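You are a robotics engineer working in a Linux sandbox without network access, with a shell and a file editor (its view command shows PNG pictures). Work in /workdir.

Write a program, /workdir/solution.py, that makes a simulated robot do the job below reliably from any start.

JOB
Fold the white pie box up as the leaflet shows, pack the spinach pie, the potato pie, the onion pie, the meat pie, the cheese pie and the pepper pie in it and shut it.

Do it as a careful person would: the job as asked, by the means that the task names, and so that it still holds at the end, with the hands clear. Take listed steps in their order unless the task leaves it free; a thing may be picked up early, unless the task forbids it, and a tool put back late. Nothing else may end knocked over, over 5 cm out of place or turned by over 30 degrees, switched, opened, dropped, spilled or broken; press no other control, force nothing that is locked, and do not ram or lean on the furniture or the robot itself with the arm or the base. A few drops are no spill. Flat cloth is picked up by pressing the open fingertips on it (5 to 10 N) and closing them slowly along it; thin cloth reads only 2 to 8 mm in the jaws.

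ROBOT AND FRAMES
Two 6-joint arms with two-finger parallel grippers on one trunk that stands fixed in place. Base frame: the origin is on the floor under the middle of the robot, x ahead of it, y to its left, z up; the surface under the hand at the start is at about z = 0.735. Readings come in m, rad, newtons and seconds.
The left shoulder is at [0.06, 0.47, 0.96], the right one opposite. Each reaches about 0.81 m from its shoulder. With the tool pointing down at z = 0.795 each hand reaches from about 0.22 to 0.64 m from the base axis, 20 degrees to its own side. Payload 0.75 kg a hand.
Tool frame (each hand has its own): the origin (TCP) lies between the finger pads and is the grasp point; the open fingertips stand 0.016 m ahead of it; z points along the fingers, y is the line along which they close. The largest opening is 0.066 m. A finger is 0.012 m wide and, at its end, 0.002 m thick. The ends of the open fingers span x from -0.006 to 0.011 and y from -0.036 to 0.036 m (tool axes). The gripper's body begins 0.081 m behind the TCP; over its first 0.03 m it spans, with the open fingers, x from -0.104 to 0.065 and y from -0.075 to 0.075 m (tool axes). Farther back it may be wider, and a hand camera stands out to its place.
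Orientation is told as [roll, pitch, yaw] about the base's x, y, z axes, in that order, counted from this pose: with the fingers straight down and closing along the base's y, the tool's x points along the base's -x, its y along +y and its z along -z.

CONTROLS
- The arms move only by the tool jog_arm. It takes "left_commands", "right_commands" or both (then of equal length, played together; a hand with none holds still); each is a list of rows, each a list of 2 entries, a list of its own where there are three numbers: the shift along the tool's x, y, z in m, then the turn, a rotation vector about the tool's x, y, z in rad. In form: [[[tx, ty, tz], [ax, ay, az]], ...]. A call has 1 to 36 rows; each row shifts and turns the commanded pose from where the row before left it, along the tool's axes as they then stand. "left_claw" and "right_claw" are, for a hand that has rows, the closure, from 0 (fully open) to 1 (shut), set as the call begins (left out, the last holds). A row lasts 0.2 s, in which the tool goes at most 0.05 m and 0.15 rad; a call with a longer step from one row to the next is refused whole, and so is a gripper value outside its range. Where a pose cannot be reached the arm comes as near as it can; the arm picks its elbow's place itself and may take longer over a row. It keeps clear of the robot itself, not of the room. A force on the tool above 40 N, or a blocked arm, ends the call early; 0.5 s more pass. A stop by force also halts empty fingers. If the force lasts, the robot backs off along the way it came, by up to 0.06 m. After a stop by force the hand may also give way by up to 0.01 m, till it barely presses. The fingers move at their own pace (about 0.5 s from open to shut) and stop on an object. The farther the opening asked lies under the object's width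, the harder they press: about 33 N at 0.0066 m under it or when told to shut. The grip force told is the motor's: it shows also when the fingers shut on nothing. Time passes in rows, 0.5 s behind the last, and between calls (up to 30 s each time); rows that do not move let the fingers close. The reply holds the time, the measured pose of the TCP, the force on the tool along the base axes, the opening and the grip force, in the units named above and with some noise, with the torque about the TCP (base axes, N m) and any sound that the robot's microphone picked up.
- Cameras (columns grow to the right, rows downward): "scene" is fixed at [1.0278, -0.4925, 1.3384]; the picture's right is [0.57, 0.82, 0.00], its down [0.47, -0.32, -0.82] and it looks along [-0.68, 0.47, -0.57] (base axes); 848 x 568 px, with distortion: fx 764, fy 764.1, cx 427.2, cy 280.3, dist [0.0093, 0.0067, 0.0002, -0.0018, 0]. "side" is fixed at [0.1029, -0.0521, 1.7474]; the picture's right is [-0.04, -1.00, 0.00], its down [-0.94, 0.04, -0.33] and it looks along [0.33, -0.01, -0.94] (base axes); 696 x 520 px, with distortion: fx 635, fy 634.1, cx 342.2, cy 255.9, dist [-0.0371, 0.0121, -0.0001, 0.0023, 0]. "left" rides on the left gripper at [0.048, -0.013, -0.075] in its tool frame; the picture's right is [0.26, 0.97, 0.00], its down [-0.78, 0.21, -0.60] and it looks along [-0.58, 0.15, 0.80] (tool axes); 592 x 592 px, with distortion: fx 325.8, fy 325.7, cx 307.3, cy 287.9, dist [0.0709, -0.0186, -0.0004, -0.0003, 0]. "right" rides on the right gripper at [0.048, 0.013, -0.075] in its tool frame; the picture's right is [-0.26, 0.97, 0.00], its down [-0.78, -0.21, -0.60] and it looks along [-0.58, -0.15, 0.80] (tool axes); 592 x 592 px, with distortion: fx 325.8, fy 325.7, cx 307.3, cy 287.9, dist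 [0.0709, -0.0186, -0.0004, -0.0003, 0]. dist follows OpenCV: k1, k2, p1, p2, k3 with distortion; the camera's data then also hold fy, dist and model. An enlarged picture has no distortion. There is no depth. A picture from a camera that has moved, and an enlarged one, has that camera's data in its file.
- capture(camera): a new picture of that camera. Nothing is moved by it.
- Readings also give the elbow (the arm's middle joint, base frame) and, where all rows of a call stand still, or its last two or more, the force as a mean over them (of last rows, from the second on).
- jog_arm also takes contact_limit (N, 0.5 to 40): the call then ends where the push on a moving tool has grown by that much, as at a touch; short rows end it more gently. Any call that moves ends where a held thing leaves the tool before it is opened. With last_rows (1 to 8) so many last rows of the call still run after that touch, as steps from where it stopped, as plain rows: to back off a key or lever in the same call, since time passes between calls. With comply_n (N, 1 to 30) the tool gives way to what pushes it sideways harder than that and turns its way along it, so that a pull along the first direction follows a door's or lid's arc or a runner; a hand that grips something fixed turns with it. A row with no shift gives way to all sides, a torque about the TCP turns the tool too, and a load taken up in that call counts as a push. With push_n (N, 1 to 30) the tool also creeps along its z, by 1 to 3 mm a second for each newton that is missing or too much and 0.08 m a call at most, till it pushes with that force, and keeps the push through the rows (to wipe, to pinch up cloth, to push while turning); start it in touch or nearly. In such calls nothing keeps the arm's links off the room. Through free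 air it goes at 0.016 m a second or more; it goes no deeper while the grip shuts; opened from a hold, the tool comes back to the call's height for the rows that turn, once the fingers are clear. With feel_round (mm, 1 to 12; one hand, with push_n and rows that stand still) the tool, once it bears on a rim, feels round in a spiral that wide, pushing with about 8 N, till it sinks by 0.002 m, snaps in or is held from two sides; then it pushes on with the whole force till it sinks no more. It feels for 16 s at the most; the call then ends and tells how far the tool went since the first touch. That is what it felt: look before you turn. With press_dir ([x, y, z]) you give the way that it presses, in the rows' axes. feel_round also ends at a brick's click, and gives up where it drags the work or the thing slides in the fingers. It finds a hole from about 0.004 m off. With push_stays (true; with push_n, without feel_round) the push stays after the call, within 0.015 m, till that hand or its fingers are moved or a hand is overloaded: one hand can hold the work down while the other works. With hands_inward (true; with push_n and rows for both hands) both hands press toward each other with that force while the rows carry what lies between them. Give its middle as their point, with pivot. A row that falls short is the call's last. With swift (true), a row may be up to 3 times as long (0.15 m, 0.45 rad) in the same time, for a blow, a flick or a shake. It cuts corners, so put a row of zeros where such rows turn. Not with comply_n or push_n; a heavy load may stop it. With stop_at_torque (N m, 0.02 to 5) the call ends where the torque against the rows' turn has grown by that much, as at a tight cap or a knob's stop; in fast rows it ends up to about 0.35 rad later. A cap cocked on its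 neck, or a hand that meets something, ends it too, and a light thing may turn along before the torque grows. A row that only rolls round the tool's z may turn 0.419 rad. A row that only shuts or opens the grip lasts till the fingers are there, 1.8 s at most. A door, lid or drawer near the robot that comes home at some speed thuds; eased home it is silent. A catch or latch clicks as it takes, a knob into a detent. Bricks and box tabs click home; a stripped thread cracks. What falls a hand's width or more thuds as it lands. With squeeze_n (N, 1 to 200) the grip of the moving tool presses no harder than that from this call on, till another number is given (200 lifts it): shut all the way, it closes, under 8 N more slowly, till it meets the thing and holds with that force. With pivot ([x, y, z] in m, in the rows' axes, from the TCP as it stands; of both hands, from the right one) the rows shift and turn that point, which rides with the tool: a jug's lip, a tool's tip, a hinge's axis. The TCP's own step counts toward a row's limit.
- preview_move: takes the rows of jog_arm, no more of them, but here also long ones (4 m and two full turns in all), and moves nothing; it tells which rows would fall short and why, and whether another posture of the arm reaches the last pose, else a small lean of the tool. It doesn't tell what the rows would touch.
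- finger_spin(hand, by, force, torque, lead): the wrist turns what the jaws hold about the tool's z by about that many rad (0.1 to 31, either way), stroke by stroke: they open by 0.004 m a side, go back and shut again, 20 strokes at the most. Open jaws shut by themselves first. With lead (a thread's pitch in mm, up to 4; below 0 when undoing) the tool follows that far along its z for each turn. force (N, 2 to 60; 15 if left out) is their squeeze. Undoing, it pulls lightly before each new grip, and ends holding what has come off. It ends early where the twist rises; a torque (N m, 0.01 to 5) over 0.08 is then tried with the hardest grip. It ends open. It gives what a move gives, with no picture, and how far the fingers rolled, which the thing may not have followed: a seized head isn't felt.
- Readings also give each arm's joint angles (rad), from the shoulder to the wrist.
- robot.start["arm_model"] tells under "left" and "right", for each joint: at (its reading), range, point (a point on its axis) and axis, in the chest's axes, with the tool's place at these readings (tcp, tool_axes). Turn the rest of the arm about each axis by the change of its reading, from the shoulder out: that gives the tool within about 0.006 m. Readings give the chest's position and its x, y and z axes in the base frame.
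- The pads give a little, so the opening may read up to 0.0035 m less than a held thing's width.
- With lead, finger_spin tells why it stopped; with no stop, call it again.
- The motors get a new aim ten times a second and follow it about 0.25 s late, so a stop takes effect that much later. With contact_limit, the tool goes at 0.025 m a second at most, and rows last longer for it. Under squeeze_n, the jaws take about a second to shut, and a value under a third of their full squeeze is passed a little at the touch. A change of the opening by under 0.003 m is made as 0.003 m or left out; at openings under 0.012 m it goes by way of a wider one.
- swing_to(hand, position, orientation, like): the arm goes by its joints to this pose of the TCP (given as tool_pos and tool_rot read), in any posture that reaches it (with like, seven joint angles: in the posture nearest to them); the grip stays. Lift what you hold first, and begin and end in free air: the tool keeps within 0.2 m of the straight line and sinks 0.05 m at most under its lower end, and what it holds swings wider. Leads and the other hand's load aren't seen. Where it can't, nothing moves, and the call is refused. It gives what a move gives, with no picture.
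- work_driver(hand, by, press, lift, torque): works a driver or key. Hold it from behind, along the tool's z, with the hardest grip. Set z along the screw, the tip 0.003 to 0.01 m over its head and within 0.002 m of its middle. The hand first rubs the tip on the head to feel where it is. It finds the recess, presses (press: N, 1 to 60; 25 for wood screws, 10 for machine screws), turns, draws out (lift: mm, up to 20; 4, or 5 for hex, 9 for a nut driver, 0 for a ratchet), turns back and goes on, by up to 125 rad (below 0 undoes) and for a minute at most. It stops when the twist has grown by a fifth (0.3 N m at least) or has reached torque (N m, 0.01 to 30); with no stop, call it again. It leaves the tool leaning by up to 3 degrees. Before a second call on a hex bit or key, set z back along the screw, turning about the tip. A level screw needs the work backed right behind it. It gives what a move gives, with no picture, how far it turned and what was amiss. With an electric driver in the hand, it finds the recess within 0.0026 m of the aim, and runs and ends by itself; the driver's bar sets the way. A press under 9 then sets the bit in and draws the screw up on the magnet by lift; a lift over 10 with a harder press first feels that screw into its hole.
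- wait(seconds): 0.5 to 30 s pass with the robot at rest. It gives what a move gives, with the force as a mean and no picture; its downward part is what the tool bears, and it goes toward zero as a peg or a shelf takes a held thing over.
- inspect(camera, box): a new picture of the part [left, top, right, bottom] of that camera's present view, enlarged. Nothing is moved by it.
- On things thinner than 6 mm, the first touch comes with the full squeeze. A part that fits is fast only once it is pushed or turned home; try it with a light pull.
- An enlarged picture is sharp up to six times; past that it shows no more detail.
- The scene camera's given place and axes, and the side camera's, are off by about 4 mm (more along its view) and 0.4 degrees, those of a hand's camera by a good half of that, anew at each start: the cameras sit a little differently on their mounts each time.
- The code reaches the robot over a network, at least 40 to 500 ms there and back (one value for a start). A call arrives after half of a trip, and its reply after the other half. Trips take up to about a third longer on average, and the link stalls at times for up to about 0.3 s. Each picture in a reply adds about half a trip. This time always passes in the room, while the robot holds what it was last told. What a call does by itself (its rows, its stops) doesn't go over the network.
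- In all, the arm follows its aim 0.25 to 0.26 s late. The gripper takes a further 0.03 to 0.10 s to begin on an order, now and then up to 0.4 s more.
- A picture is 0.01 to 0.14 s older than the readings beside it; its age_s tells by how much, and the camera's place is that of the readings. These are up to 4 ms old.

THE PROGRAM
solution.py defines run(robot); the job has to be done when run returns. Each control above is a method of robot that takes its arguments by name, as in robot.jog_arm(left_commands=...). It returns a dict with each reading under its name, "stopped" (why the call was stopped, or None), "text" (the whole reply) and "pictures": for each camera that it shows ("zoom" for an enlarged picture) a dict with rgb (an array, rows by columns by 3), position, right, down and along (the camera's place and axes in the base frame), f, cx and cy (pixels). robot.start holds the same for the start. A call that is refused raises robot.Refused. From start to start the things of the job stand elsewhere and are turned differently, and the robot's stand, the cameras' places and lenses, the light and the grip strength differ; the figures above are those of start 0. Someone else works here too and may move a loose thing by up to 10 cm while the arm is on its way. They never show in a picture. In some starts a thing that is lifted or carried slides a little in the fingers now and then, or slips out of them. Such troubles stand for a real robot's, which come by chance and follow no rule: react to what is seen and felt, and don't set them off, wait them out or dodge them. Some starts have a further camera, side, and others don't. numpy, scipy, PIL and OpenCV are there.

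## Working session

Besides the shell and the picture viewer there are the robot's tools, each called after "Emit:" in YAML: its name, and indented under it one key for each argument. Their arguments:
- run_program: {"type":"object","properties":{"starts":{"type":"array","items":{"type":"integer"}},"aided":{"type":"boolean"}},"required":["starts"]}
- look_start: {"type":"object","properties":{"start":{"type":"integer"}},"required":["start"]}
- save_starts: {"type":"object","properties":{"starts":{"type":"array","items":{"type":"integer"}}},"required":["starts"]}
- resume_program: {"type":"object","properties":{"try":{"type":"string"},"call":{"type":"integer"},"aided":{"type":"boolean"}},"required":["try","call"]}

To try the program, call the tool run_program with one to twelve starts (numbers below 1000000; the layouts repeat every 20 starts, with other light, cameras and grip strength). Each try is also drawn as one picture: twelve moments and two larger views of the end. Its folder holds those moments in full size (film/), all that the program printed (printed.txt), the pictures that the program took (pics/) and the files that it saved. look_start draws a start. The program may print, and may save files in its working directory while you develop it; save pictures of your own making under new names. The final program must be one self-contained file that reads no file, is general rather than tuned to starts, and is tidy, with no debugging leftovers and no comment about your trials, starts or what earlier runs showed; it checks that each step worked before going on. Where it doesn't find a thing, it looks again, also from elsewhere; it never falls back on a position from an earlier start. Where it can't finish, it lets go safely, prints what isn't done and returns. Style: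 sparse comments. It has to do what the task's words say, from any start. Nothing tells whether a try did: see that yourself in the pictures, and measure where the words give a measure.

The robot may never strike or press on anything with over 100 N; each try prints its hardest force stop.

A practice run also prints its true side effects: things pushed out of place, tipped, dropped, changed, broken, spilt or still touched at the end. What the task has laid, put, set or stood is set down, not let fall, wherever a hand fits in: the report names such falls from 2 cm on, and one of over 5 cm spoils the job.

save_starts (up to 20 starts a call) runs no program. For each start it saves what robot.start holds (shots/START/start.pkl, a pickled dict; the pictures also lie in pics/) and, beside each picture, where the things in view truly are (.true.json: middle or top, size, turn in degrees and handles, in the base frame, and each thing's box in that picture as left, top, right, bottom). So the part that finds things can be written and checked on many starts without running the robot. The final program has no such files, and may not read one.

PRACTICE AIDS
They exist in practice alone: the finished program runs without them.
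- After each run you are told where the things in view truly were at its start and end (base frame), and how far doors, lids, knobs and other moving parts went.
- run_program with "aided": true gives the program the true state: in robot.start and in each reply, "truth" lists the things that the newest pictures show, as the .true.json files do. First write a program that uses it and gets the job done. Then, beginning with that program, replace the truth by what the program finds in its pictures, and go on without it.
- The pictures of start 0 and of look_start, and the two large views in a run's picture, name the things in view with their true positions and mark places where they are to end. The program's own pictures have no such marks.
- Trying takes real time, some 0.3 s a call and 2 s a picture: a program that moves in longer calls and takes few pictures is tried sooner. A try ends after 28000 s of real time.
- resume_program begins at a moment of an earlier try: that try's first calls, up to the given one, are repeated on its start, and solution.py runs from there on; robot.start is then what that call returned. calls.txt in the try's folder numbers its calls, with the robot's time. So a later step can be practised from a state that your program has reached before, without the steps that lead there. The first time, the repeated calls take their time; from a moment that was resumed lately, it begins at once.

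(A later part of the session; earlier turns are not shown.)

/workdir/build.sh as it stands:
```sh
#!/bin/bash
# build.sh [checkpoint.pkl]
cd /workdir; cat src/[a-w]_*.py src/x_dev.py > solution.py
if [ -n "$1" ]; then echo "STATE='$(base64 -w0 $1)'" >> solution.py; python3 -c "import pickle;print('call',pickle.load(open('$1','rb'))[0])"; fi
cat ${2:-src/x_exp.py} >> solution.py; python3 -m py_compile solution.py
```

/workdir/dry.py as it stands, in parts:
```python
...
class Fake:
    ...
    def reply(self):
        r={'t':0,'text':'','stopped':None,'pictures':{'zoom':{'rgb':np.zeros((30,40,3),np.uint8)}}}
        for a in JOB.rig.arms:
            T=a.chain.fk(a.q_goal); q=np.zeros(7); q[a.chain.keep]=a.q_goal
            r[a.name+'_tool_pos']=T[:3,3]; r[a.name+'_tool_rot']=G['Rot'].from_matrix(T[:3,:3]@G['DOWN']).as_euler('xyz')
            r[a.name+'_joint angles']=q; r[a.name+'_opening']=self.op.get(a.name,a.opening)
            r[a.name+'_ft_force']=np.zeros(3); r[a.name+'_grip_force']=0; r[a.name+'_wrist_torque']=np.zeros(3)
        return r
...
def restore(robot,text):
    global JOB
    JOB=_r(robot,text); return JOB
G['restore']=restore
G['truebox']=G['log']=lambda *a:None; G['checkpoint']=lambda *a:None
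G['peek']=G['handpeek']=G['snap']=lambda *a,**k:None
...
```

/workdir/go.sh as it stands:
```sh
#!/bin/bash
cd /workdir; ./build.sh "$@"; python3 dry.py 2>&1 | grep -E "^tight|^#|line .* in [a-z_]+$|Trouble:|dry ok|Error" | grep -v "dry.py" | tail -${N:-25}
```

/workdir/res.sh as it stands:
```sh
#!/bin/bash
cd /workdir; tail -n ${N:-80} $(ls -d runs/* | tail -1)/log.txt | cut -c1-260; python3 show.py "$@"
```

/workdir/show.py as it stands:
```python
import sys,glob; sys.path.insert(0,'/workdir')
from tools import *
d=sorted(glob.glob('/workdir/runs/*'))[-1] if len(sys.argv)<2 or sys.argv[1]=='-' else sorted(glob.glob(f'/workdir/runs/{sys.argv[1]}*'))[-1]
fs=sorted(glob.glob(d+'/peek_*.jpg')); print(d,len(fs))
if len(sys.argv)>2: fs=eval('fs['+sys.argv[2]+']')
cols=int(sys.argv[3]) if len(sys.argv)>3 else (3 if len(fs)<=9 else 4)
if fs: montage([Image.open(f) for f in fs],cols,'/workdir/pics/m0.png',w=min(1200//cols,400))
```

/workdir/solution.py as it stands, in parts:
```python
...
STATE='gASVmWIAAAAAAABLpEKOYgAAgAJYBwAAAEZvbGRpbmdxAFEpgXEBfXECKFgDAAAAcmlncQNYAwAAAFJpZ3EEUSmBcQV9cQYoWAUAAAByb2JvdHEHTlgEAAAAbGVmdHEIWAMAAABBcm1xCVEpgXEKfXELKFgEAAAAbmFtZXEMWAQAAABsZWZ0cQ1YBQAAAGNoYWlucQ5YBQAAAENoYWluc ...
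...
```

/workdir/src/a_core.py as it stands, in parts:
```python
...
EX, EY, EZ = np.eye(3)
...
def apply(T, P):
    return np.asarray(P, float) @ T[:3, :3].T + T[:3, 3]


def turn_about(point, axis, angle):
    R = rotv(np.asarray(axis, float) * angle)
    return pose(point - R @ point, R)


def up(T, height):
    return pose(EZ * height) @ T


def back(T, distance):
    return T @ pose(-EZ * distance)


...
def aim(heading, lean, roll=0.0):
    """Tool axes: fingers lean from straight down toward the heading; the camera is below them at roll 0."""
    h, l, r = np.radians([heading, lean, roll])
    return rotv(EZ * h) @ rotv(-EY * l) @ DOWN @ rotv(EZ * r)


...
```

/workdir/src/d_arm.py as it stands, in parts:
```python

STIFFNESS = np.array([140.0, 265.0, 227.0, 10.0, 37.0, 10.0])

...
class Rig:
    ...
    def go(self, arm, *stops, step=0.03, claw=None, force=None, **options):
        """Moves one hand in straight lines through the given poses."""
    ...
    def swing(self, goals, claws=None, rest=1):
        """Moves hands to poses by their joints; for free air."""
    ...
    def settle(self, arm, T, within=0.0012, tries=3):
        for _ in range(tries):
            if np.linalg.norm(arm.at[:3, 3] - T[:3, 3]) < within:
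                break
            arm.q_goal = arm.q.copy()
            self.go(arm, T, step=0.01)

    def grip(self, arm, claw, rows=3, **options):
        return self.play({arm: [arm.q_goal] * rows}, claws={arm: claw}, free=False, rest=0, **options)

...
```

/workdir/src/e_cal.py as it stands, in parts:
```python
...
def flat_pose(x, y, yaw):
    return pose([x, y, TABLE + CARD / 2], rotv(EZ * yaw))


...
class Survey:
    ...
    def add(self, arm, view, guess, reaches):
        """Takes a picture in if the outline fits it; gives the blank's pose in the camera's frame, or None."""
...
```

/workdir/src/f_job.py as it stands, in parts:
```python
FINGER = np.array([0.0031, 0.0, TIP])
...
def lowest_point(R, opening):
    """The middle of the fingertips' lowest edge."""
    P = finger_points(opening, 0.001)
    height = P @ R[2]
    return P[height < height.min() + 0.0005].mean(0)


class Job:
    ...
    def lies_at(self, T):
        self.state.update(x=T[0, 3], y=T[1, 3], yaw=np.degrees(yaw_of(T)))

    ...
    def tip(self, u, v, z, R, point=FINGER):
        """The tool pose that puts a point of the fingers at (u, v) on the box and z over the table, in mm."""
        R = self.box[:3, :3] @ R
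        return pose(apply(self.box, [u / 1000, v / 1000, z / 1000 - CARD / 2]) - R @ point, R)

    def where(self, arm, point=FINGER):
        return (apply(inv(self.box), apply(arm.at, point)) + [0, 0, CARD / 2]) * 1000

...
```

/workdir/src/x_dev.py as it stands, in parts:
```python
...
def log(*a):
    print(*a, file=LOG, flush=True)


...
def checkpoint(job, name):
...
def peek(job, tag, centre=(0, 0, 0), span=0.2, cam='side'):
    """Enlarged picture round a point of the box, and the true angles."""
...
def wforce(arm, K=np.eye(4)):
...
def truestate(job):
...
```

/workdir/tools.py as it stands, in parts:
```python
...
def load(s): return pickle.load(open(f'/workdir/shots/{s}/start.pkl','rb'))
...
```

```bash
cd /workdir && python3 -c "
import pickle,numpy as np,glob
np.set_printoptions(suppress=True,precision=1,linewidth=200)
seen=set()
for d in sorted(glob.glob('runs/0[345]*/trace.pkl')):
    for n,name,qc,q,J,f in pickle.load(open(d,'rb')):
        t=-J.T@f; e=(qc-q)*1000
        key=tuple(q.round(3))
        if key in seen: continue
        seen.add(key)
        if abs(f[2])>13 or abs(e[3])>60: print(d[5:8],n,name[0],e.round(),t,f[:3], np.degrees(q[4]).round())
" | tail -60
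```

```text
041 103 l [ -9.  35.  20. -46. -10. -14.] [-0.   9.1  7.1 -1.9  0.1 -0.4] [ 6.1 -6.6 15.2] 32.0
041 104 l [ -9.  35.  19. -47. -10. -13.] [-0.4  9.4  7.3 -2.   0.1 -0.4] [ 5.9 -7.5 15.6] 32.0
041 105 l [ -9.  33.  20. -48.  -8. -12.] [-0.3  9.6  7.5 -2.1  0.1 -0.4] [ 6.2 -7.7 15.7] 32.0
041 106 l [-10.  34.  19. -44.  -8. -16.] [-0.1  8.7  6.2 -1.8 -0.1 -0.4] [ 4.2 -5.1 15.2] 32.0
041 109 l [ -9.  36.  17. -45.  -8. -14.] [-0.4  8.9  6.1 -1.8 -0.2 -0.4] [ 3.3 -5.2 15.9] 32.0
041 112 l [ -9.  36.  16. -46.  -8. -13.] [-0.6  9.1  5.9 -1.8 -0.4 -0.4] [ 2.2 -4.6 16.7] 32.0
041 113 l [ -8.  36.  16. -45.  -9. -13.] [-0.7  8.2  4.5 -1.6 -0.7 -0.5] [-0.3 -2.5 16.2] 32.0
041 116 l [ -8.  36.  17. -45. -10. -11.] [-0.5  8.5  4.6 -1.6 -0.7 -0.5] [ 0.1 -2.1 16.8] 32.0
044 141 l [ -0.  28.  17. -27.   2.  10.] [ 0.7  6.9  4.8 -0.5  1.2 -0.1] [ 2.6 -1.2 14.2] 21.0
044 146 l [ -1.  28.  17. -22.   1.   7.] [ 0.7  6.6  4.3 -0.4  1.1 -0.1] [ 2.  -0.5 13.9] 21.0
044 148 l [  1.  28.  16. -24.   2.  10.] [ 1.1  6.6  3.9 -0.2  1.  -0.1] [ 2.   1.  14.6] 21.0
044 148 r [ 7. 43. -6.  7. -4. -4.] [-0.   7.5 -2.2 -0.1 -3.1 -0.1] [-14.2 -19.6  21.1] 35.0
044 150 r [ 3. 50.  1.  0. -4. -3.] [-0.3  8.4 -0.6 -0.4 -3.  -0. ] [-12.3 -16.3  21.4] 47.0
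044 152 r [ 2. 57. -2.  4. -2. -4.] [-0.3  9.1  0.5 -0.4 -3.3 -0. ] [-10.9 -14.6  21.8] 63.0
044 154 r [-1. 47. 11.  8. -7. -7.] [-0.3  8.7  1.1 -0.4 -2.7 -0.1] [ -9.1 -11.8  20.3] 63.0
044 155 l [  1.  28.  15. -23.   2.   2.] [ 0.5  6.8  3.9 -0.4  0.9 -0.1] [ 0.8  0.4 15. ] 21.0
045 103 l [ -9.  33.  19. -57.  -9.  -8.] [-0.2  8.8  6.2 -2.   0.  -0.6] [ 3.5 -5.4 15.2] 32.0
045 104 l [ -9.  33.  20. -54. -10.  -9.] [-0.6  8.4  5.7 -1.9 -0.2 -0.5] [ 2.4 -5.2 14.9] 32.0
045 105 l [ -9.  33.  19. -54. -10.  -8.] [-0.4  8.5  5.7 -1.9 -0.2 -0.6] [ 2.6 -4.9 15.1] 32.0
045 106 l [ -8.  35.  16. -53.  -9.  -6.] [-0.1  8.1  5.3 -1.7 -0.2 -0.5] [ 2.4 -3.7 14.8] 32.0
045 109 l [ -8.  36.  16. -53. -10.  -5.] [-0.5  8.4  5.  -1.7 -0.5 -0.5] [ 0.9 -3.1 16. ] 32.0
045 111 l [ -8.  35.  17. -48. -11.  -8.] [-0.1  8.   5.3 -1.7 -0.3 -0.5] [ 2.6 -3.7 14.6] 32.0
045 111 r [ -1.  15.  12.  10. -32. -11.] [-0.7  3.4 -2.6 -0.  -4.2  0. ] [-20.6 -17.5  14. ] 47.0
045 112 l [ -8.  37.  15. -50.  -9.  -8.] [-0.3  9.4  5.5 -1.7 -0.5 -0.5] [ 1.2 -2.8 18. ] 32.0
045 125 l [-13.  16.  16. -70.  -6.   4.] [ 0.3 -1.1  1.9 -0.4  1.6 -0.1] [ 5.7 -5.3 -6.3] 40.0
045 127 l [-14.  53.   6. -61. -10.  -1.] [-0.2  0.  -2.4  0.5 -1.3  0.1] [-4.8  5.2  3.9] 33.0
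045 128 l [-17.  62.  18. -76. -15.   4.] [-1.1  3.  -0.  -0.5 -1.1 -0.1] [-5.6  1.3  9.7] 34.0
045 136 l [  8.  77.  25. -26. -22. -29.] [ 2.9  7.5 -0.2  0.2 -1.2 -0.2] [-3.9 15.6 22.1] 28.0
045 139 l [ -0.  63.  24. -27. -21.  -7.] [ 0.3  5.1 -0.3  0.2 -1.4  0.3] [-4.9  9.3 15.3] 28.0
045 139 r [  6. -82.  -3.  19.   9.  -6.] [ 5.  -7.7  2.7  0.6  4.9  0. ] [ 21.5   9.5 -25.1] 35.0
045 144 l [ -2.  75.  35. -52. -10.  -9.] [ 0.1  7.5  4.1 -0.7  0.4 -0. ] [-0.2  0.8 16.6] 28.0
045 145 r [  -7.  206.  -57.  185.  -33. -229.] [ 0.2  1.4 -0.8  0.1 -0.5 -0.1] [-3.3 -3.7  5.7] 34.0
045 147 r [ 222.  -33. -278. -595.  -69.  838.] [ 1.8  2.5  0.1 -0.   0.1 -0.1] [-0.3 -5.8  7.9] 35.0
046 103 l [ -9.  32.  21. -54.  -7. -10.] [-0.1  8.9  6.9 -2.1 -0.  -0.5] [ 5.8 -6.9 14.7] 32.0
046 104 l [ -9.  33.  21. -50.  -7. -15.] [-0.3  8.4  6.5 -2.1 -0.  -0.5] [ 5.2 -6.9 13.9] 32.0
046 105 l [ -9.  33.  21. -50.  -6. -14.] [ 0.1  8.7  6.5 -2.   0.  -0.5] [ 5.2 -5.7 14.9] 32.0
046 106 l [-10.  34.  19. -51.  -6. -12.] [-0.2  8.2  5.9 -1.8 -0.2 -0.5] [ 3.9 -5.2 14.4] 32.0
046 109 l [-10.  35.  18. -49.  -6. -12.] [-0.2  8.5  5.6 -1.8 -0.3 -0.5] [ 2.7 -4.  15.5] 32.0
046 112 l [-10.  35.  17. -50.  -6. -11.] [ 0.2  8.7  5.7 -1.8 -0.2 -0.5] [ 3.2 -3.4 16. ] 32.0
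046 114 l [ -9.  35.  17. -50.  -6. -11.] [ 0.   8.1  5.2 -1.7 -0.3 -0.5] [ 2.6 -3.3 15. ] 32.0
046 115 l [ -9.  35.  16. -51.  -6.  -9.] [-0.5  8.4  5.3 -1.7 -0.5 -0.4] [ 1.8 -3.7 15.7] 32.0
046 117 l [ -9.  35.  17. -46.  -6. -13.] [ 0.   8.8  5.5 -1.7 -0.4 -0.5] [ 2.3 -2.9 16.6] 32.0
046 120 l [ -9.  36.  16. -47.  -6. -12.] [-0.3  8.5  5.  -1.6 -0.6 -0.5] [ 1.2 -2.7 16.4] 32.0
046 151 l [ -2.  30.  13. -17.  -3.  -2.] [ 0.5  5.9  2.9 -0.5  0.2 -0.1] [-0.2  1.3 13.8] 25.0
046 151 r [ 7. 40. -9. 14. -6. -7.] [ 0.3  6.9 -2.6  0.2 -3.1  0. ] [-13.8 -20.1  20.2] 35.0
046 153 r [ 29.  53. -76. -85.  93.  92.] [ 0.5  0.9  1.8 -0.1  0.9 -0. ] [3.9 3.6 0.1] 41.0
047 152 l [ -3.  30.  15. -14.  -5.  -5.] [ 0.3  5.7  3.  -0.6  0.1 -0.1] [-0.3  0.6 13. ] 25.0
047 156 l [ -3.  31.  15. -14.  -5.  -4.] [ 0.2  5.8  3.2 -0.6  0.1 -0.1] [-0.1  0.2 13.2] 25.0
048 148 l [ -4.  31.  14. -12.  -3.  -9.] [ 0.5  6.1  3.4 -0.6  0.3 -0.1] [ 0.6  0.6 13.6] 25.0
048 150 l [ -1.  30.  14. -14.  -4.  -6.] [ 0.7  5.8  3.2 -0.6  0.3 -0.1] [ 0.8  0.8 13.2] 25.0
048 150 r [ 9. 45. -9.  3. -4.  5.] [ 0.5  7.4 -1.3 -0.  -2.6  0.1] [-11.3 -17.2  20.1] 33.0
048 152 l [ -2.  31.  14. -13.  -4.  -7.] [ 0.1  5.8  2.9 -0.5  0.  -0.1] [-0.7  0.7 13.6] 25.0
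048 158 r [ 27.  59. -80. -96.  97.  91.] [0.7 1.9 2.4 0.  0.9 0. ] [4.6 3.8 2.1] 40.0
050 163 r [-3. 47.  8. -8. -1. -0.] [-0.7 11.1  6.  -0.4  0.5 -0. ] [ 0.1  2.4 19.9] 61.0
050 165 r [-4. 60. 13. -5. -7. -3.] [-0.4 13.3  6.3 -0.3 -0.   0. ] [-1.6 -0.9 25. ] 61.0
053 173 r [ 4. 29.  6.  3. -7.  1.] [0.9 8.7 4.8 0.1 0.2 0. ] [ 2.7  0.8 15.7] 62.0
054 169 r [ 5. 52. 22.  3.  9. -2.] [ 0.3 12.4  9.2 -0.   2.3 -0.1] [ 8.  10.6 19.2] 62.0
054 171 r [ 5. 83. 39.  1. 11. -2.] [ 0.2 19.6 14.4  0.2  3.7  0. ] [11.6 15.6 30.2] 62.0
055 176 l [-10.  71.  46. -50.  -3. -17.] [-2.8 12.   7.  -2.7  0.5 -0.1] [-2.1 -4.9 18.1] 51.0
055 178 l [-19.  94.  52. -75.   7. -11.] [-2.2 19.5 14.4 -4.3  3.7 -0.2] [ 10.6 -18.1  25.7] 51.0
```

```bash
cd /workdir && sed -i 's/STIFFNESS = np.array(\[140.0, 265.0, 227.0, 10.0, 37.0, 10.0\])/STIFFNESS = np.array([140.0, 265.0, 260.0, 55.0, 80.0, 10.0])/' src/d_arm.py && cat > src/x_exp.py <<'EOF'


def experiment(robot):
    job = self = restore(robot, STATE); job.__class__ = Folding; rig = job.rig
    arm, left = self.right, self.left

    def see(tag):
        peek(self, f'{tag} {arm.opening}', (40, -95, 30), 0.08)
        self.lies_at(flat_pose(*[truestate(job)[k] for k in 'xy'], np.radians(truestate(job)['yaw']))) if rig.robot.truth else None
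        log('   ', wforce(left), rig.reply['right_grip_force'], self.where(arm), self.where(left, P))
    R = aim(-97, 44, 0); P = lowest_point(R, 0)
    T = self.tip(66, -89.5, 48, R, P)
    rig.go(left, up(T, 0.012), step=0.01, claw=1)
    rig.settle(left, up(T, 0.008))
    see('over')
    rig.go(left, up(T, -0.004), step=0.003, free=False, rest=2)
    see('touch')
    for f in (3, 7, 12, 18):
        rig.go(left, up(T, -0.004), step=0.003, force=-f * EZ, rest=3)
        see(f'push {f}')
    checkpoint(job, 'pushed')
    rig.go(left, up(T, 0.015), self.tip(40, -10, 85, R, P))
    see('L off')
    rig.grip(arm, 0.2); rig.go(arm, back(arm.goal, 0.06))
    see('off')
EOF
sed -i "s/G\['truebox'\]=G\['log'\]/G['truestate']=lambda j:j.state; G['truebox']=G['log']/" dry.py; ./go.sh runs/051_start13/ck_over.pkl
```

```text
call 164
dry ok 10 calls 41 rows
```

Emit:
resume_program:
  try: "051_start13"
  call: 164
  aided: true

```text
start 13: the program ran to its end; ended at 327 s after 20 calls; force stops 0; side effects: none; picture: runs/056_start13/film.png
truly, at the start (base frame, m): white pie box middle [0.437, 0.024, 0.736], turned -1.0 degrees; spinach pie middle [0.407, -0.229, 0.75], turned -99.0 degrees; white pie box inside top [0.437, 0.026, 0.738], turned -1.0 degrees; potato pie middle [0.487, -0.234, 0.75], turned -90.0 degrees; onion pie middle [0.567, -0.239, 0.75], turned -81.0 degrees; meat pie middle [0.406, -0.31, 0.75], turned -99.0 degrees; cheese pie middle [0.486, -0.314, 0.75], turned -90.0 degrees; pepper pie middle [0.566, -0.319, 0.75], turned -81.0 degrees; pierced wind cover middle [0.432, -0.455, 0.77], turned -90.0 degrees; baking tray middle [0.488, -0.274, 0.739], turned -93.0 degrees; bowl grommet middle [0.337, -0.45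, 0.755], turned -90.0 degrees; brass shaft sleeve middle [0.332, -0.53, 0.775], turned -90.0 degrees; clay pipe bowl middle [0.412, -0.555, 0.772], turned -90.0 degrees; white pie box inner wall middle [0.433, -0.143, 0.736], turned to 0.0 degrees (shut 90.0, open 0.0); white pie box left side middle [0.323, 0.027, 0.736], turned to 0.0 degrees (shut 90.0, open 0.0); white pie box wall top middle [0.433, -0.119, 0.736], turned to 0.0 degrees (shut 90.0, open 0.0)
truly, at the end (base frame, m): white pie box middle [0.402, 0.059, 0.737], turned -1.0 degrees; spinach pie middle [0.407, -0.229, 0.75], turned -99.0 degrees; white pie box inside top [0.402, 0.061, 0.738], turned -1.0 degrees; potato pie middle [0.487, -0.234, 0.75], turned -90.0 degrees; onion pie middle [0.567, -0.239, 0.75], turned -81.0 degrees; meat pie middle [0.406, -0.31, 0.75], turned -99.0 degrees; cheese pie middle [0.486, -0.314, 0.75], turned -90.0 degrees; pepper pie middle [0.566, -0.319, 0.75], turned -81.0 degrees; white pie box left front ear middle [0.332, -0.035, 0.762], turned to 86.2 degrees (shut 90.0, open 0.0); white pie box inner wall middle [0.4, -0.044, 0.785], turned to 71.8 degrees (shut 90.0, open 0.0); white pie box wall top middle [0.399, -0.064, 0.774], turned to 34.3 degrees (shut 90.0, open 0.0); white pie box front wall middle [0.399, -0.051, 0.754], turned to 52.1 degrees (shut 90.0, open 0.0); white pie box right side middle [0.496, 0.057, 0.758], turned to 81.3 degrees (shut 90.0, open 0.0); white pie box left side middle [0.307, 0.061, 0.758], turned to 81.9 degrees (shut 90.0, open 0.0); white pie box right back ear middle [0.474, 0.148, 0.761], turned to 98.3 degrees (shut 90.0, open 0.0); white pie box right front ear middle [0.468, -0.039, 0.762], turned to 82.4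 degrees (shut 90.0, open 0.0)
truly, parts that move: white pie box inner wall turns from 90 (shut) to 0 (open) degrees: 0 at the start, 0 to 121.5 on the way, 71.8 at the end; white pie box left side turns from 90 (shut) to 0 (open) degrees: 0 at the start, 0 to 87.5 on the way, 81.9 at the end; white pie box wall top turns from 90 (shut) to 0 (open) degrees: 0 at the start, 0 to 57.5 on the way, 34.3 at the end; white pie box left front ear turns from 90 (shut) to 0 (open) degrees: 89.9 at the start, 86.2 to 90 on the way, 86.2 at the end; white pie box front wall turns from 90 (shut) to 0 (open) degrees: 90.6 at the start, 52.1 to 90.7 on the way, 52.1 at the end; white pie box right front ear turns from 90 (shut) to 0 (open) degrees: 89.9 at the start, 82.4 to 90 on the way, 82.4 at the end; white pie box right side turns from 90 (shut) to 0 (open) degrees: 87.5 at the start, 81.3 to 87.5 on the way, 81.3 at the end; white pie box right back ear turns from 90 (shut) to 0 (open) degrees: 98.6 at the start, 98.3 to 98.6 on the way, 98.3 at the end
```

```bash
cd /workdir && ./res.sh
```

```text
@ 169 over 0.0136 ear-=90 top=55 inner=117 front=90 ear+=90 side+=88 side-=88 heel+=98 x=410.0 y=64.0 yaw=0.3 z 1 tilt 0
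    [-0.8 -0.2 -0.3] 2.8 [-38.7 -93.8  22.5] [ 67.4 -87.3  53.7]
@ 171 touch 0.0142 ear-=90 top=54 inner=114 front=90 ear+=90 side+=88 side-=88 heel+=98 x=410.0 y=63.0 yaw=0.0 z 1 tilt 0
    [ 1.6 -3.1 -1.8] 1.8 [-38.2 -92.4  22.5] [ 68.9 -88.7  47. ]
@ 173 push 3 0.0093 ear-=90 top=57 inner=120 front=91 ear+=90 side+=88 side-=88 heel+=98 x=412.0 y=64.0 yaw=-1.1 z 1 tilt 0
    [-0.3 -1.  -2.9] 8.2 [-38.4 -93.9  22.7] [ 67.1 -85.9  42.3]
@ 175 push 7 0.0096 ear-=90 top=56 inner=120 front=91 ear+=90 side+=88 side-=88 heel+=98 x=413.0 y=64.0 yaw=-1.1 z 1 tilt 0
    [-1.   0.7 -2.8] 7.3 [-39.2 -93.9  23. ] [ 61.5 -82.5  30.4]
@ 177 push 12 0.0128 ear-=90 top=54 inner=115 front=90 ear+=90 side+=87 side-=87 heel+=98 x=411.0 y=62.0 yaw=-0.3 z 1 tilt 0
    [ 0.1 -0.6 -6.1] 4.1 [-39.  -92.   22.8] [ 58.4 -77.8  18.3]
@ 179 push 18 0.0113 ear-=90 top=55 inner=121 front=91 ear+=90 side+=88 side-=88 heel+=98 x=410.0 y=64.0 yaw=0.0 z 1 tilt 0
    [ 0.1 -0.1 -3.1] 3.0 [-38.3 -93.5  23.5] [ 54.4 -75.4   4.7]
CHECKPOINT pushed 179
@ 181 L off 0.0099 ear-=90 top=55 inner=121 front=90 ear+=90 side+=88 side-=88 heel+=98 x=410.0 y=66.0 yaw=0.3 z 1 tilt 0
    [ 0.9 -1.4 -2.1] 6.9 [-38.1 -94.4  24.2] [ 38.5 -11.6  84.5]
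@ 184 off 0.0528 ear-=86 top=34 inner=72 front=52 ear+=82 side+=81 side-=82 heel+=98 x=402.0 y=59.0 yaw=-1.1 z 1 tilt 0
    [ 1.2 -1.9 -2.3] 0.1 [-57.1 -93.   64.9] [46.8 -3.2 85. ]
/workdir/runs/056_start13 8
```

View /workdir/pics/m0.png

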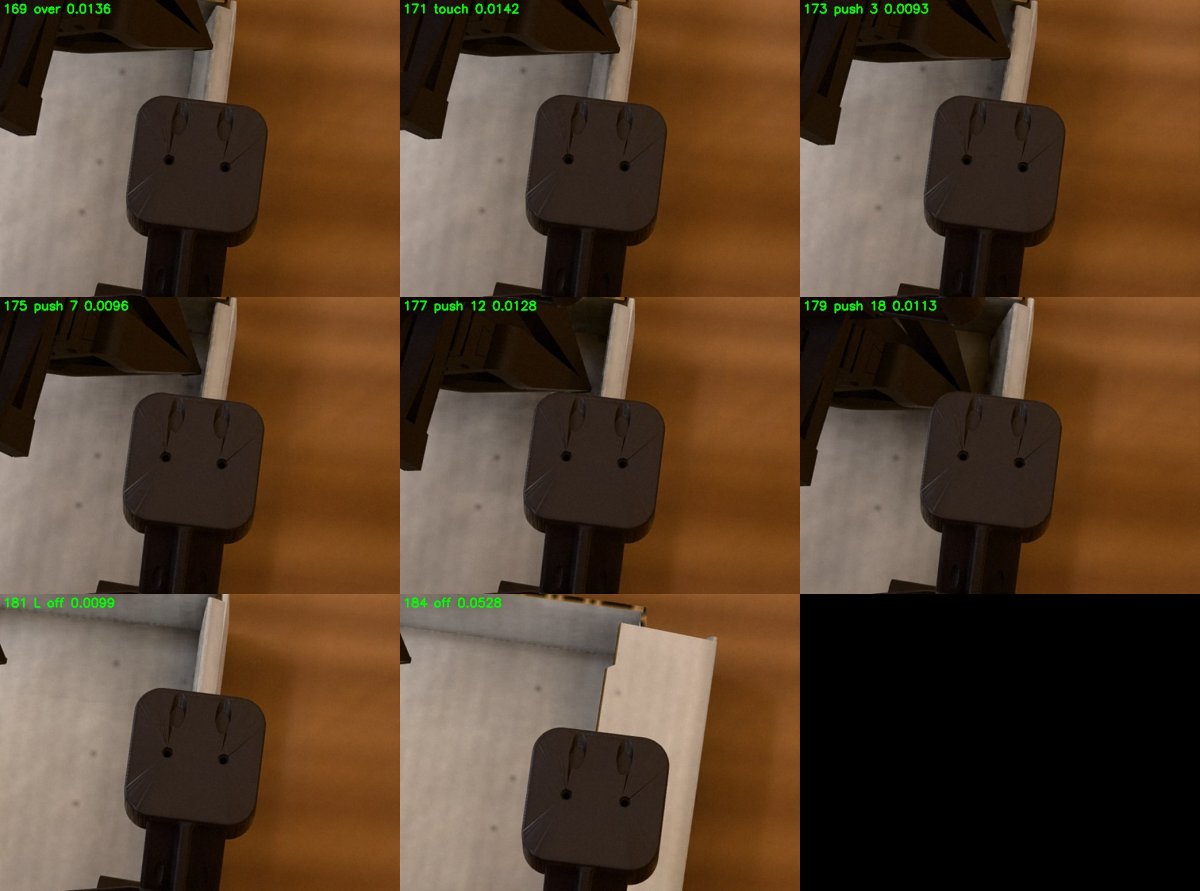

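```bash
cd /workdir && cat > src/x_exp.py <<'EOF'


def experiment(robot):
    job = self = restore(robot, STATE); job.__class__ = Folding; rig = job.rig
    arm, left = self.right, self.left

    def see(tag):
        peek(self, f'{tag} {arm.opening}', (40, -95, 30), 0.08)
        self.lies_at(flat_pose(*[truestate(job)[k] for k in 'xy'], np.radians(truestate(job)['yaw']))) if rig.robot.truth else None
        log('   ', wforce(left), rig.reply['right_grip_force'], self.where(arm), self.where(left, P))
    R = aim(-90, 67, ROLL); P = lowest_point(R, 0)
    T = self.tip(40, -102, 48, R, P)
    rig.go(left, self.tip(40, -30, 110, aim(-90, 50, 0), P))
    rig.swing({left: self.tip(40, -30, 100, R, P)})
    rig.go(left, up(T, 0.03), up(T, 0.012), step=0.01, claw=1)
    rig.settle(left, up(T, 0.008))
    see('over')
    rig.go(left, up(T, -0.004), step=0.003, free=False, rest=2)
    see('touch')
    for f in (3, 7, 12, 18):
        rig.go(left, up(T, -0.004), step=0.003, force=-f * EZ, rest=3)
        see(f'push {f}')
    checkpoint(job, 'pushed')
    rig.go(left, up(T, 0.02), self.tip(40, -10, 85, R, P))
    see('L off')
    rig.grip(arm, 0.2); rig.go(arm, back(arm.goal, 0.06))
    see('off')
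ROLL=90
EOF
./go.sh runs/051_start13/ck_over.pkl; sed -i 's/^ROLL=90/ROLL=-90/' src/x_exp.py; ./go.sh runs/051_start13/ck_over.pkl
```

```text
call 164
tight experiment:1137 {'hands': 2}
tight experiment:1138 {'hands': 2}
tight experiment:1140 {'lbox': 6, 'hands': 2}
tight experiment:1143 {'lbox': 6, 'hands': 2}
tight experiment:1143 {'lbox': 6, 'hands': 2}
tight experiment:1143 {'lbox': 6, 'hands': 2}
tight experiment:1143 {'lbox': 6, 'hands': 2}
tight experiment:1146 {'lbox': 10, 'hands': 2}
dry ok 13 calls 97 rows
call 164
tight experiment:1146 {'lbox': 10}
dry ok 12 calls 74 rows
```

Emit:
resume_program:
  try: "051_start13"
  call: 164
  aided: true

```text
start 13: the program ran to its end; ended at 334 s after 22 calls; force stops 0; side effects: pie box right back ear is still touched; picture: runs/057_start13/film.png
truly, at the start (base frame, m): white pie box middle [0.437, 0.024, 0.736], turned -1.0 degrees; spinach pie middle [0.407, -0.229, 0.75], turned -99.0 degrees; white pie box inside top [0.437, 0.026, 0.738], turned -1.0 degrees; potato pie middle [0.487, -0.234, 0.75], turned -90.0 degrees; onion pie middle [0.567, -0.239, 0.75], turned -81.0 degrees; meat pie middle [0.406, -0.31, 0.75], turned -99.0 degrees; cheese pie middle [0.486, -0.314, 0.75], turned -90.0 degrees; pepper pie middle [0.566, -0.319, 0.75], turned -81.0 degrees; pierced wind cover middle [0.432, -0.455, 0.77], turned -90.0 degrees; baking tray middle [0.488, -0.274, 0.739], turned -93.0 degrees; bowl grommet middle [0.337, -0.45, 0.755], turned -90.0 degrees; brass shaft sleeve middle [0.332, -0.53, 0.775], turned -90.0 degrees; clay pipe bowl middle [0.412, -0.555, 0.772], turned -90.0 degrees; white pie box inner wall middle [0.433, -0.143, 0.736], turned to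 0.0 degrees (shut 90.0, open 0.0); white pie box left side middle [0.323, 0.027, 0.736], turned to 0.0 degrees (shut 90.0, open 0.0); white pie box wall top middle [0.433, -0.119, 0.736], turned to 0.0 degrees (shut 90.0, open 0.0)
truly, at the end (base frame, m): white pie box middle [0.409, 0.057, 0.736], turned -3.0 degrees; spinach pie middle [0.407, -0.229, 0.75], turned -99.0 degrees; white pie box inside top [0.409, 0.058, 0.738], turned -3.0 degrees; potato pie middle [0.487, -0.234, 0.75], turned -90.0 degrees; onion pie middle [0.567, -0.239, 0.75], turned -81.0 degrees; meat pie middle [0.406, -0.31, 0.75], turned -99.0 degrees; cheese pie middle [0.486, -0.314, 0.75], turned -90.0 degrees; pepper pie middle [0.566, -0.319, 0.75], turned -81.0 degrees; white pie box left front ear middle [0.336, -0.035, 0.762], turned to 86.2 degrees (shut 90.0, open 0.0); white pie box inner wall middle [0.404, -0.047, 0.785], turned to 71.9 degrees (shut 90.0, open 0.0); white pie box right side middle [0.501, 0.052, 0.758], turned to 86.8 degrees (shut 90.0, open 0.0); white pie box wall top middle [0.403, -0.066, 0.774], turned to 34.3 degrees (shut 90.0, open 0.0); white pie box front wall middle [0.403, -0.053, 0.754], turned to 52.0 degrees (shut 90.0, open 0.0); white pie box left side middle [0.314, 0.061, 0.758], turned to 81.9 degrees (shut 90.0, open 0.0); white pie box right back ear middle [0.487, 0.161, 0.759], turned to 53.1 degrees (shut 90.0, open 0.0); white pie box right front ear middle [0.47, -0.042, 0.759], turned to 84.7 degrees (shut 90.0, open 0.0)
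truly, parts that move: white pie box inner wall turns from 90 (shut) to 0 (open) degrees: 0 at the start, 0 to 120.5 on the way, 71.9 at the end; white pie box left side turns from 90 (shut) to 0 (open) degrees: 0 at the start, 0 to 87.5 on the way, 81.9 at the end; white pie box wall top turns from 90 (shut) to 0 (open) degrees: 0 at the start, 0 to 56.3 on the way, 34.3 at the end; white pie box left front ear turns from 90 (shut) to 0 (open) degrees: 89.9 at the start, 86.2 to 89.9 on the way, 86.2 at the end; white pie box front wall turns from 90 (shut) to 0 (open) degrees: 90.6 at the start, 52 to 90.6 on the way, 52 at the end; white pie box right front ear turns from 90 (shut) to 0 (open) degrees: 89.9 at the start, 84.7 to 89.9 on the way, 84.7 at the end; white pie box right side turns from 90 (shut) to 0 (open) degrees: 87.5 at the start, 86.8 to 87.5 on the way, 86.8 at the end; white pie box right back ear turns from 90 (shut) to 0 (open) degrees: 98.6 at the start, 53.1 to 98.6 on the way, 53.1 at the end
```

```bash
cd /workdir && ./res.sh
```

```text
stopped: stopped in row 2 (right hand): the held thing left the tool; the commanded pose is now the measured one
stopped: stopped in row 1 (right hand): the held thing left the tool; the commanded pose is now the measured one
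stopped: stopped in row 1 (right hand): the held thing left the tool; the commanded pose is now the measured one
stopped: stopped in row 1 (right hand): the held thing left the tool; the commanded pose is now the measured one
@ 171 over 0.0139 ear-=90 top=54 inner=117 front=90 side-=88 ear+=90 side+=88 heel+=98 x=409.0 y=64.0 yaw=0.3 z 1 tilt 0
    [ 2.6 -2.2  5.8] 1.8 [-38.1 -92.7  22.3] [ 37.4 -44.4  86.9]
@ 173 touch 0.0107 ear-=90 top=55 inner=120 front=90 side-=88 ear+=90 side+=88 heel+=98 x=415.0 y=61.0 yaw=-2.1 z 0 tilt 0
    [  5.2 -11.6   4.8] 4.6 [-39.  -93.   22.2] [ 41.3 -88.2  31.4]
@ 175 push 3 0.0107 ear-=90 top=55 inner=120 front=90 side-=88 ear+=90 side+=88 heel+=98 x=415.0 y=61.0 yaw=-2.1 z 0 tilt 0
    [ 2.5 -8.1  0.6] 4.2 [-38.7 -93.3  22.1] [ 41.9 -88.5  31.8]
@ 177 push 7 0.0104 ear-=90 top=55 inner=120 front=90 side-=88 ear+=90 side+=88 heel+=98 x=415.0 y=61.0 yaw=-2.1 z 0 tilt 0
    [ 4.  -9.9 -1.7] 4.1 [-38.9 -93.2  22.2] [ 41.5 -88.5  31.4]
@ 179 push 12 0.0104 ear-=90 top=56 inner=120 front=90 side-=88 ear+=90 side+=88 heel+=98 x=415.0 y=61.0 yaw=-2.1 z 0 tilt 0
    [ 2.5 -7.7 -5.4] 3.4 [-38.9 -93.2  22.2] [ 41.4 -88.5  31.2]
@ 181 push 18 0.0104 ear-=90 top=56 inner=120 front=90 side-=88 ear+=90 side+=88 heel+=98 x=415.0 y=61.0 yaw=-2.1 z 0 tilt 0
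    [ 0.7 -4.9 -8.1] 3.0 [-38.8 -93.3  22.1] [ 41.8 -88.6  30.6]
CHECKPOINT pushed 181
@ 183 L off 0.0104 ear-=90 top=56 inner=119 front=90 side-=88 ear+=90 side+=88 heel+=59 x=413.0 y=63.0 yaw=-1.9 z 1 tilt 0
    [ 0.1 -0.1  0.1] 3.3 [-38.1 -94.2  22.3] [35.7 -7.  64.1]
@ 186 off 0.0531 ear-=86 top=34 inner=72 front=52 side-=82 ear+=85 side+=87 heel+=53 x=409.0 y=57.0 yaw=-2.9 z 0 tilt 0
    [ 0.1 -0.2  0.4] 0.0 [-61.  -93.3  59.7] [39.6  0.  65.3]
/workdir/runs/057_start13 8
```

View /workdir/pics/m0.png

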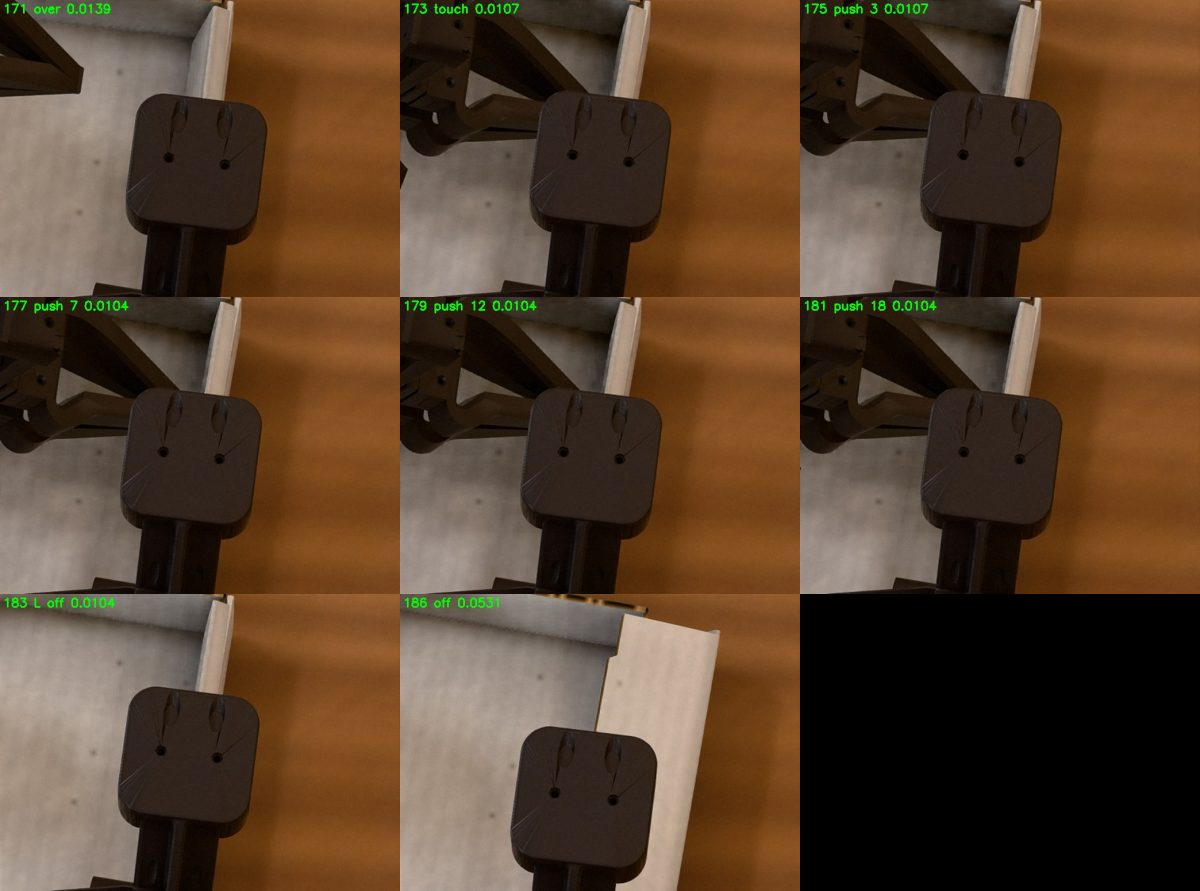

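```bash
cd /workdir && cat > src/x_exp.py <<'EOF'


def experiment(robot):
    job = self = restore(robot, STATE); job.__class__ = Folding; rig = job.rig
    arm, left = self.right, self.left

    def see(tag):
        peek(self, f'{tag} {arm.opening}', (40, -95, 30), 0.08)
        self.lies_at(flat_pose(*[truestate(job)[k] for k in 'xy'], np.radians(truestate(job)['yaw']))) if rig.robot.truth else None
        log('   ', wforce(left), rig.reply['right_grip_force'], self.where(arm), self.where(left, P))
    R = aim(-90, 67, ROLL); P = lowest_point(R, 0)
    T0 = arm.goal
    rig.grip(arm, 1, squeeze_n=9)
    rig.go(arm, up(turn_about(apply(T0, FINGER), EY, np.radians(-24)) @ T0, -0.002), step=0.008, free=False)
    see('lean')
    T = self.tip(40, -102, 48, R, P)
    rig.go(left, self.tip(40, 10, 110, aim(-90, 50, 0), P), claw=1)
    rig.swing({left: self.tip(40, -30, 100, R, P)})
    rig.go(left, up(T, 0.03), up(T, 0.012), step=0.01, claw=1)
    rig.settle(left, up(T, 0.008))
    see('over')
    checkpoint(job, 'over')
    rig.go(left, up(T, -0.004), step=0.003, free=False, rest=2)
    see('touch')
    for f in (3, 7, 12, 18):
        rig.go(left, up(T, -0.004), step=0.003, force=-f * EZ, rest=3)
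        see(f'push {f}')
    checkpoint(job, 'pushed')
    rig.go(left, up(T, 0.03), self.tip(40, -30, 110, R, P))
    see('L off')
    rig.grip(arm, 0.2); rig.go(arm, back(arm.goal, 0.06))
    see('off')
ROLL=-90
EOF
./go.sh runs/054_start13/ck_watch.pkl
```

```text
call 160
dry ok 14 calls 86 rows
```

Emit:
resume_program:
  try: "054_start13"
  call: 160
  aided: true

```text
start 13: the program ran to its end; ended at 325 s after 23 calls; force stops 0; side effects: none; picture: runs/058_start13/film.png
truly, at the start (base frame, m): white pie box middle [0.437, 0.024, 0.736], turned -1.0 degrees; spinach pie middle [0.407, -0.229, 0.75], turned -99.0 degrees; white pie box inside top [0.437, 0.026, 0.738], turned -1.0 degrees; potato pie middle [0.487, -0.234, 0.75], turned -90.0 degrees; onion pie middle [0.567, -0.239, 0.75], turned -81.0 degrees; meat pie middle [0.406, -0.31, 0.75], turned -99.0 degrees; cheese pie middle [0.486, -0.314, 0.75], turned -90.0 degrees; pepper pie middle [0.566, -0.319, 0.75], turned -81.0 degrees; pierced wind cover middle [0.432, -0.455, 0.77], turned -90.0 degrees; baking tray middle [0.488, -0.274, 0.739], turned -93.0 degrees; bowl grommet middle [0.337, -0.45, 0.755], turned -90.0 degrees; brass shaft sleeve middle [0.332, -0.53, 0.775], turned -90.0 degrees; clay pipe bowl middle [0.412, -0.555, 0.772], turned -90.0 degrees; white pie box inner wall middle [0.433, -0.143, 0.736], turned to 0.0 degrees (shut 90.0, open 0.0); white pie box left side middle [0.323, 0.027, 0.736], turned to 0.0 degrees (shut 90.0, open 0.0); white pie box wall top middle [0.433, -0.119, 0.736], turned to 0.0 degrees (shut 90.0, open 0.0)
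truly, at the end (base frame, m): white pie box middle [0.401, 0.059, 0.737], turned 0.0 degrees; spinach pie middle [0.407, -0.229, 0.75], turned -99.0 degrees; white pie box inside top [0.401, 0.061, 0.738], turned 0.0 degrees; potato pie middle [0.487, -0.234, 0.75], turned -90.0 degrees; onion pie middle [0.567, -0.239, 0.75], turned -81.0 degrees; meat pie middle [0.406, -0.31, 0.75], turned -99.0 degrees; cheese pie middle [0.486, -0.314, 0.75], turned -90.0 degrees; pepper pie middle [0.566, -0.319, 0.75], turned -81.0 degrees; white pie box left front ear middle [0.333, -0.036, 0.762], turned to 86.2 degrees (shut 90.0, open 0.0); white pie box inner wall middle [0.401, -0.045, 0.785], turned to 70.0 degrees (shut 90.0, open 0.0); white pie box wall top middle [0.401, -0.064, 0.774], turned to 36.7 degrees (shut 90.0, open 0.0); white pie box front wall middle [0.401, -0.051, 0.754], turned to 52.0 degrees (shut 90.0, open 0.0); white pie box right side middle [0.496, 0.059, 0.758], turned to 81.3 degrees (shut 90.0, open 0.0); white pie box left side middle [0.306, 0.059, 0.758], turned to 81.9 degrees (shut 90.0, open 0.0); white pie box right front ear middle [0.469, -0.038, 0.762], turned to 82.4 degrees (shut 90.0, open 0.0); white pie box right back ear middle [0.472, 0.148, 0.761], turned to 98.7 degrees (shut 90.0, open 0.0)
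truly, parts that move: white pie box inner wall turns from 90 (shut) to 0 (open) degrees: 0 at the start, 0 to 117.5 on the way, 70 at the end; white pie box left side turns from 90 (shut) to 0 (open) degrees: 0 at the start, 0 to 90.3 on the way, 81.9 at the end; white pie box wall top turns from 90 (shut) to 0 (open) degrees: 0 at the start, 0 to 65.1 on the way, 36.7 at the end; white pie box left front ear turns from 90 (shut) to 0 (open) degrees: 89.8 at the start, 86.2 to 89.9 on the way, 86.2 at the end; white pie box front wall turns from 90 (shut) to 0 (open) degrees: 90.3 at the start, 52 to 90.5 on the way, 52 at the end; white pie box left back ear turns from 90 (shut) to 0 (open) degrees: 91.1 at the start, 91.1 to 91.1 on the way, 91.1 at the end; white pie box back wall turns from 90 (shut) to 0 (open) degrees: -0 at the start, -0 to -0 on the way, -0 at the end; white pie box right side turns from 90 (shut) to 0 (open) degrees: 87.9 at the start, 81.3 to 87.9 on the way, 81.3 at the end
```

```bash
cd /workdir && ./res.sh
```

```text
@ 163 lean 0.0081 ear-=90 top=63 inner=117 front=90 heel+=99 side+=88 ear+=90 x=411.0 y=63.0 yaw=0.3 z 1 tilt 0
    [ 1.  -2.6 -3.9] 22.3 [-36.4 -94.8  25.3] [52.7 35.  36.7]
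@ 168 over 0.0081 ear-=90 top=62 inner=117 front=90 heel+=99 side+=88 ear+=90 side-=90 x=407.0 y=64.0 yaw=0.3 z 1 tilt 0
    [-1.3  2.2  1.6] 22.3 [-35.8 -94.4  25.4] [  44.4 -103.5   55.8]
CHECKPOINT over 168
@ 170 touch 0.0081 ear-=90 top=62 inner=117 front=90 heel+=99 side+=88 ear+=90 side-=90 x=408.0 y=64.0 yaw=0.0 z 1 tilt 0
    [-0.5  1.4  4.9] 22.2 [-35.9 -95.1  25.4] [  44.8 -104.3   47.6]
@ 172 push 3 0.0081 ear-=90 top=62 inner=118 front=90 heel+=99 side+=88 ear+=90 side-=90 x=408.0 y=64.0 yaw=0.0 z 1 tilt 0
    [-2.   3.1 -3.6] 22.3 [-36.5 -95.   25.3] [  44.3 -104.3   47.3]
@ 174 push 7 0.0081 ear-=90 top=62 inner=118 front=90 heel+=99 side+=88 ear+=90 side-=90 x=407.0 y=64.0 yaw=0.0 z 1 tilt 0
    [-2.1  3.3 -7.6] 22.3 [-35.6 -94.9  25.2] [  45.2 -104.3   47.3]
@ 176 push 12 0.0081 ear-=90 top=62 inner=118 front=90 heel+=99 side+=88 ear+=90 side-=90 x=407.0 y=64.0 yaw=0.0 z 1 tilt 0
    [ -3.6   5.5 -12.2] 21.9 [-35.6 -95.   25.1] [  45.1 -104.4   47.2]
@ 178 push 18 0.0081 ear-=90 top=62 inner=117 front=90 heel+=99 side+=88 ear+=90 side-=90 x=407.0 y=64.0 yaw=0.0 z 1 tilt 0
    [ -3.2   5.1 -17.9] 21.8 [-35.9 -94.9  25. ] [  44.9 -104.4   47.1]
CHECKPOINT pushed 178
@ 180 L off 0.0081 ear-=90 top=62 inner=118 front=90 heel+=99 side+=88 ear+=90 side-=90 x=405.0 y=65.0 yaw=0.3 z 1 tilt 0
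    [ 0.2 -0.3 -0.9] 22.0 [-35.9 -94.5  25.3] [ 40.3 -30.6 108. ]
@ 183 off 0.0531 ear-=86 top=37 inner=70 front=52 heel+=99 side+=81 ear+=82 side-=82 x=401.0 y=59.0 yaw=0.0 z 1 tilt 0
    [ 0.3 -0.6 -1. ] 0.1 [-54.7 -90.8  72.9] [ 44.3 -24.1 108.5]
/workdir/runs/058_start13 9
```

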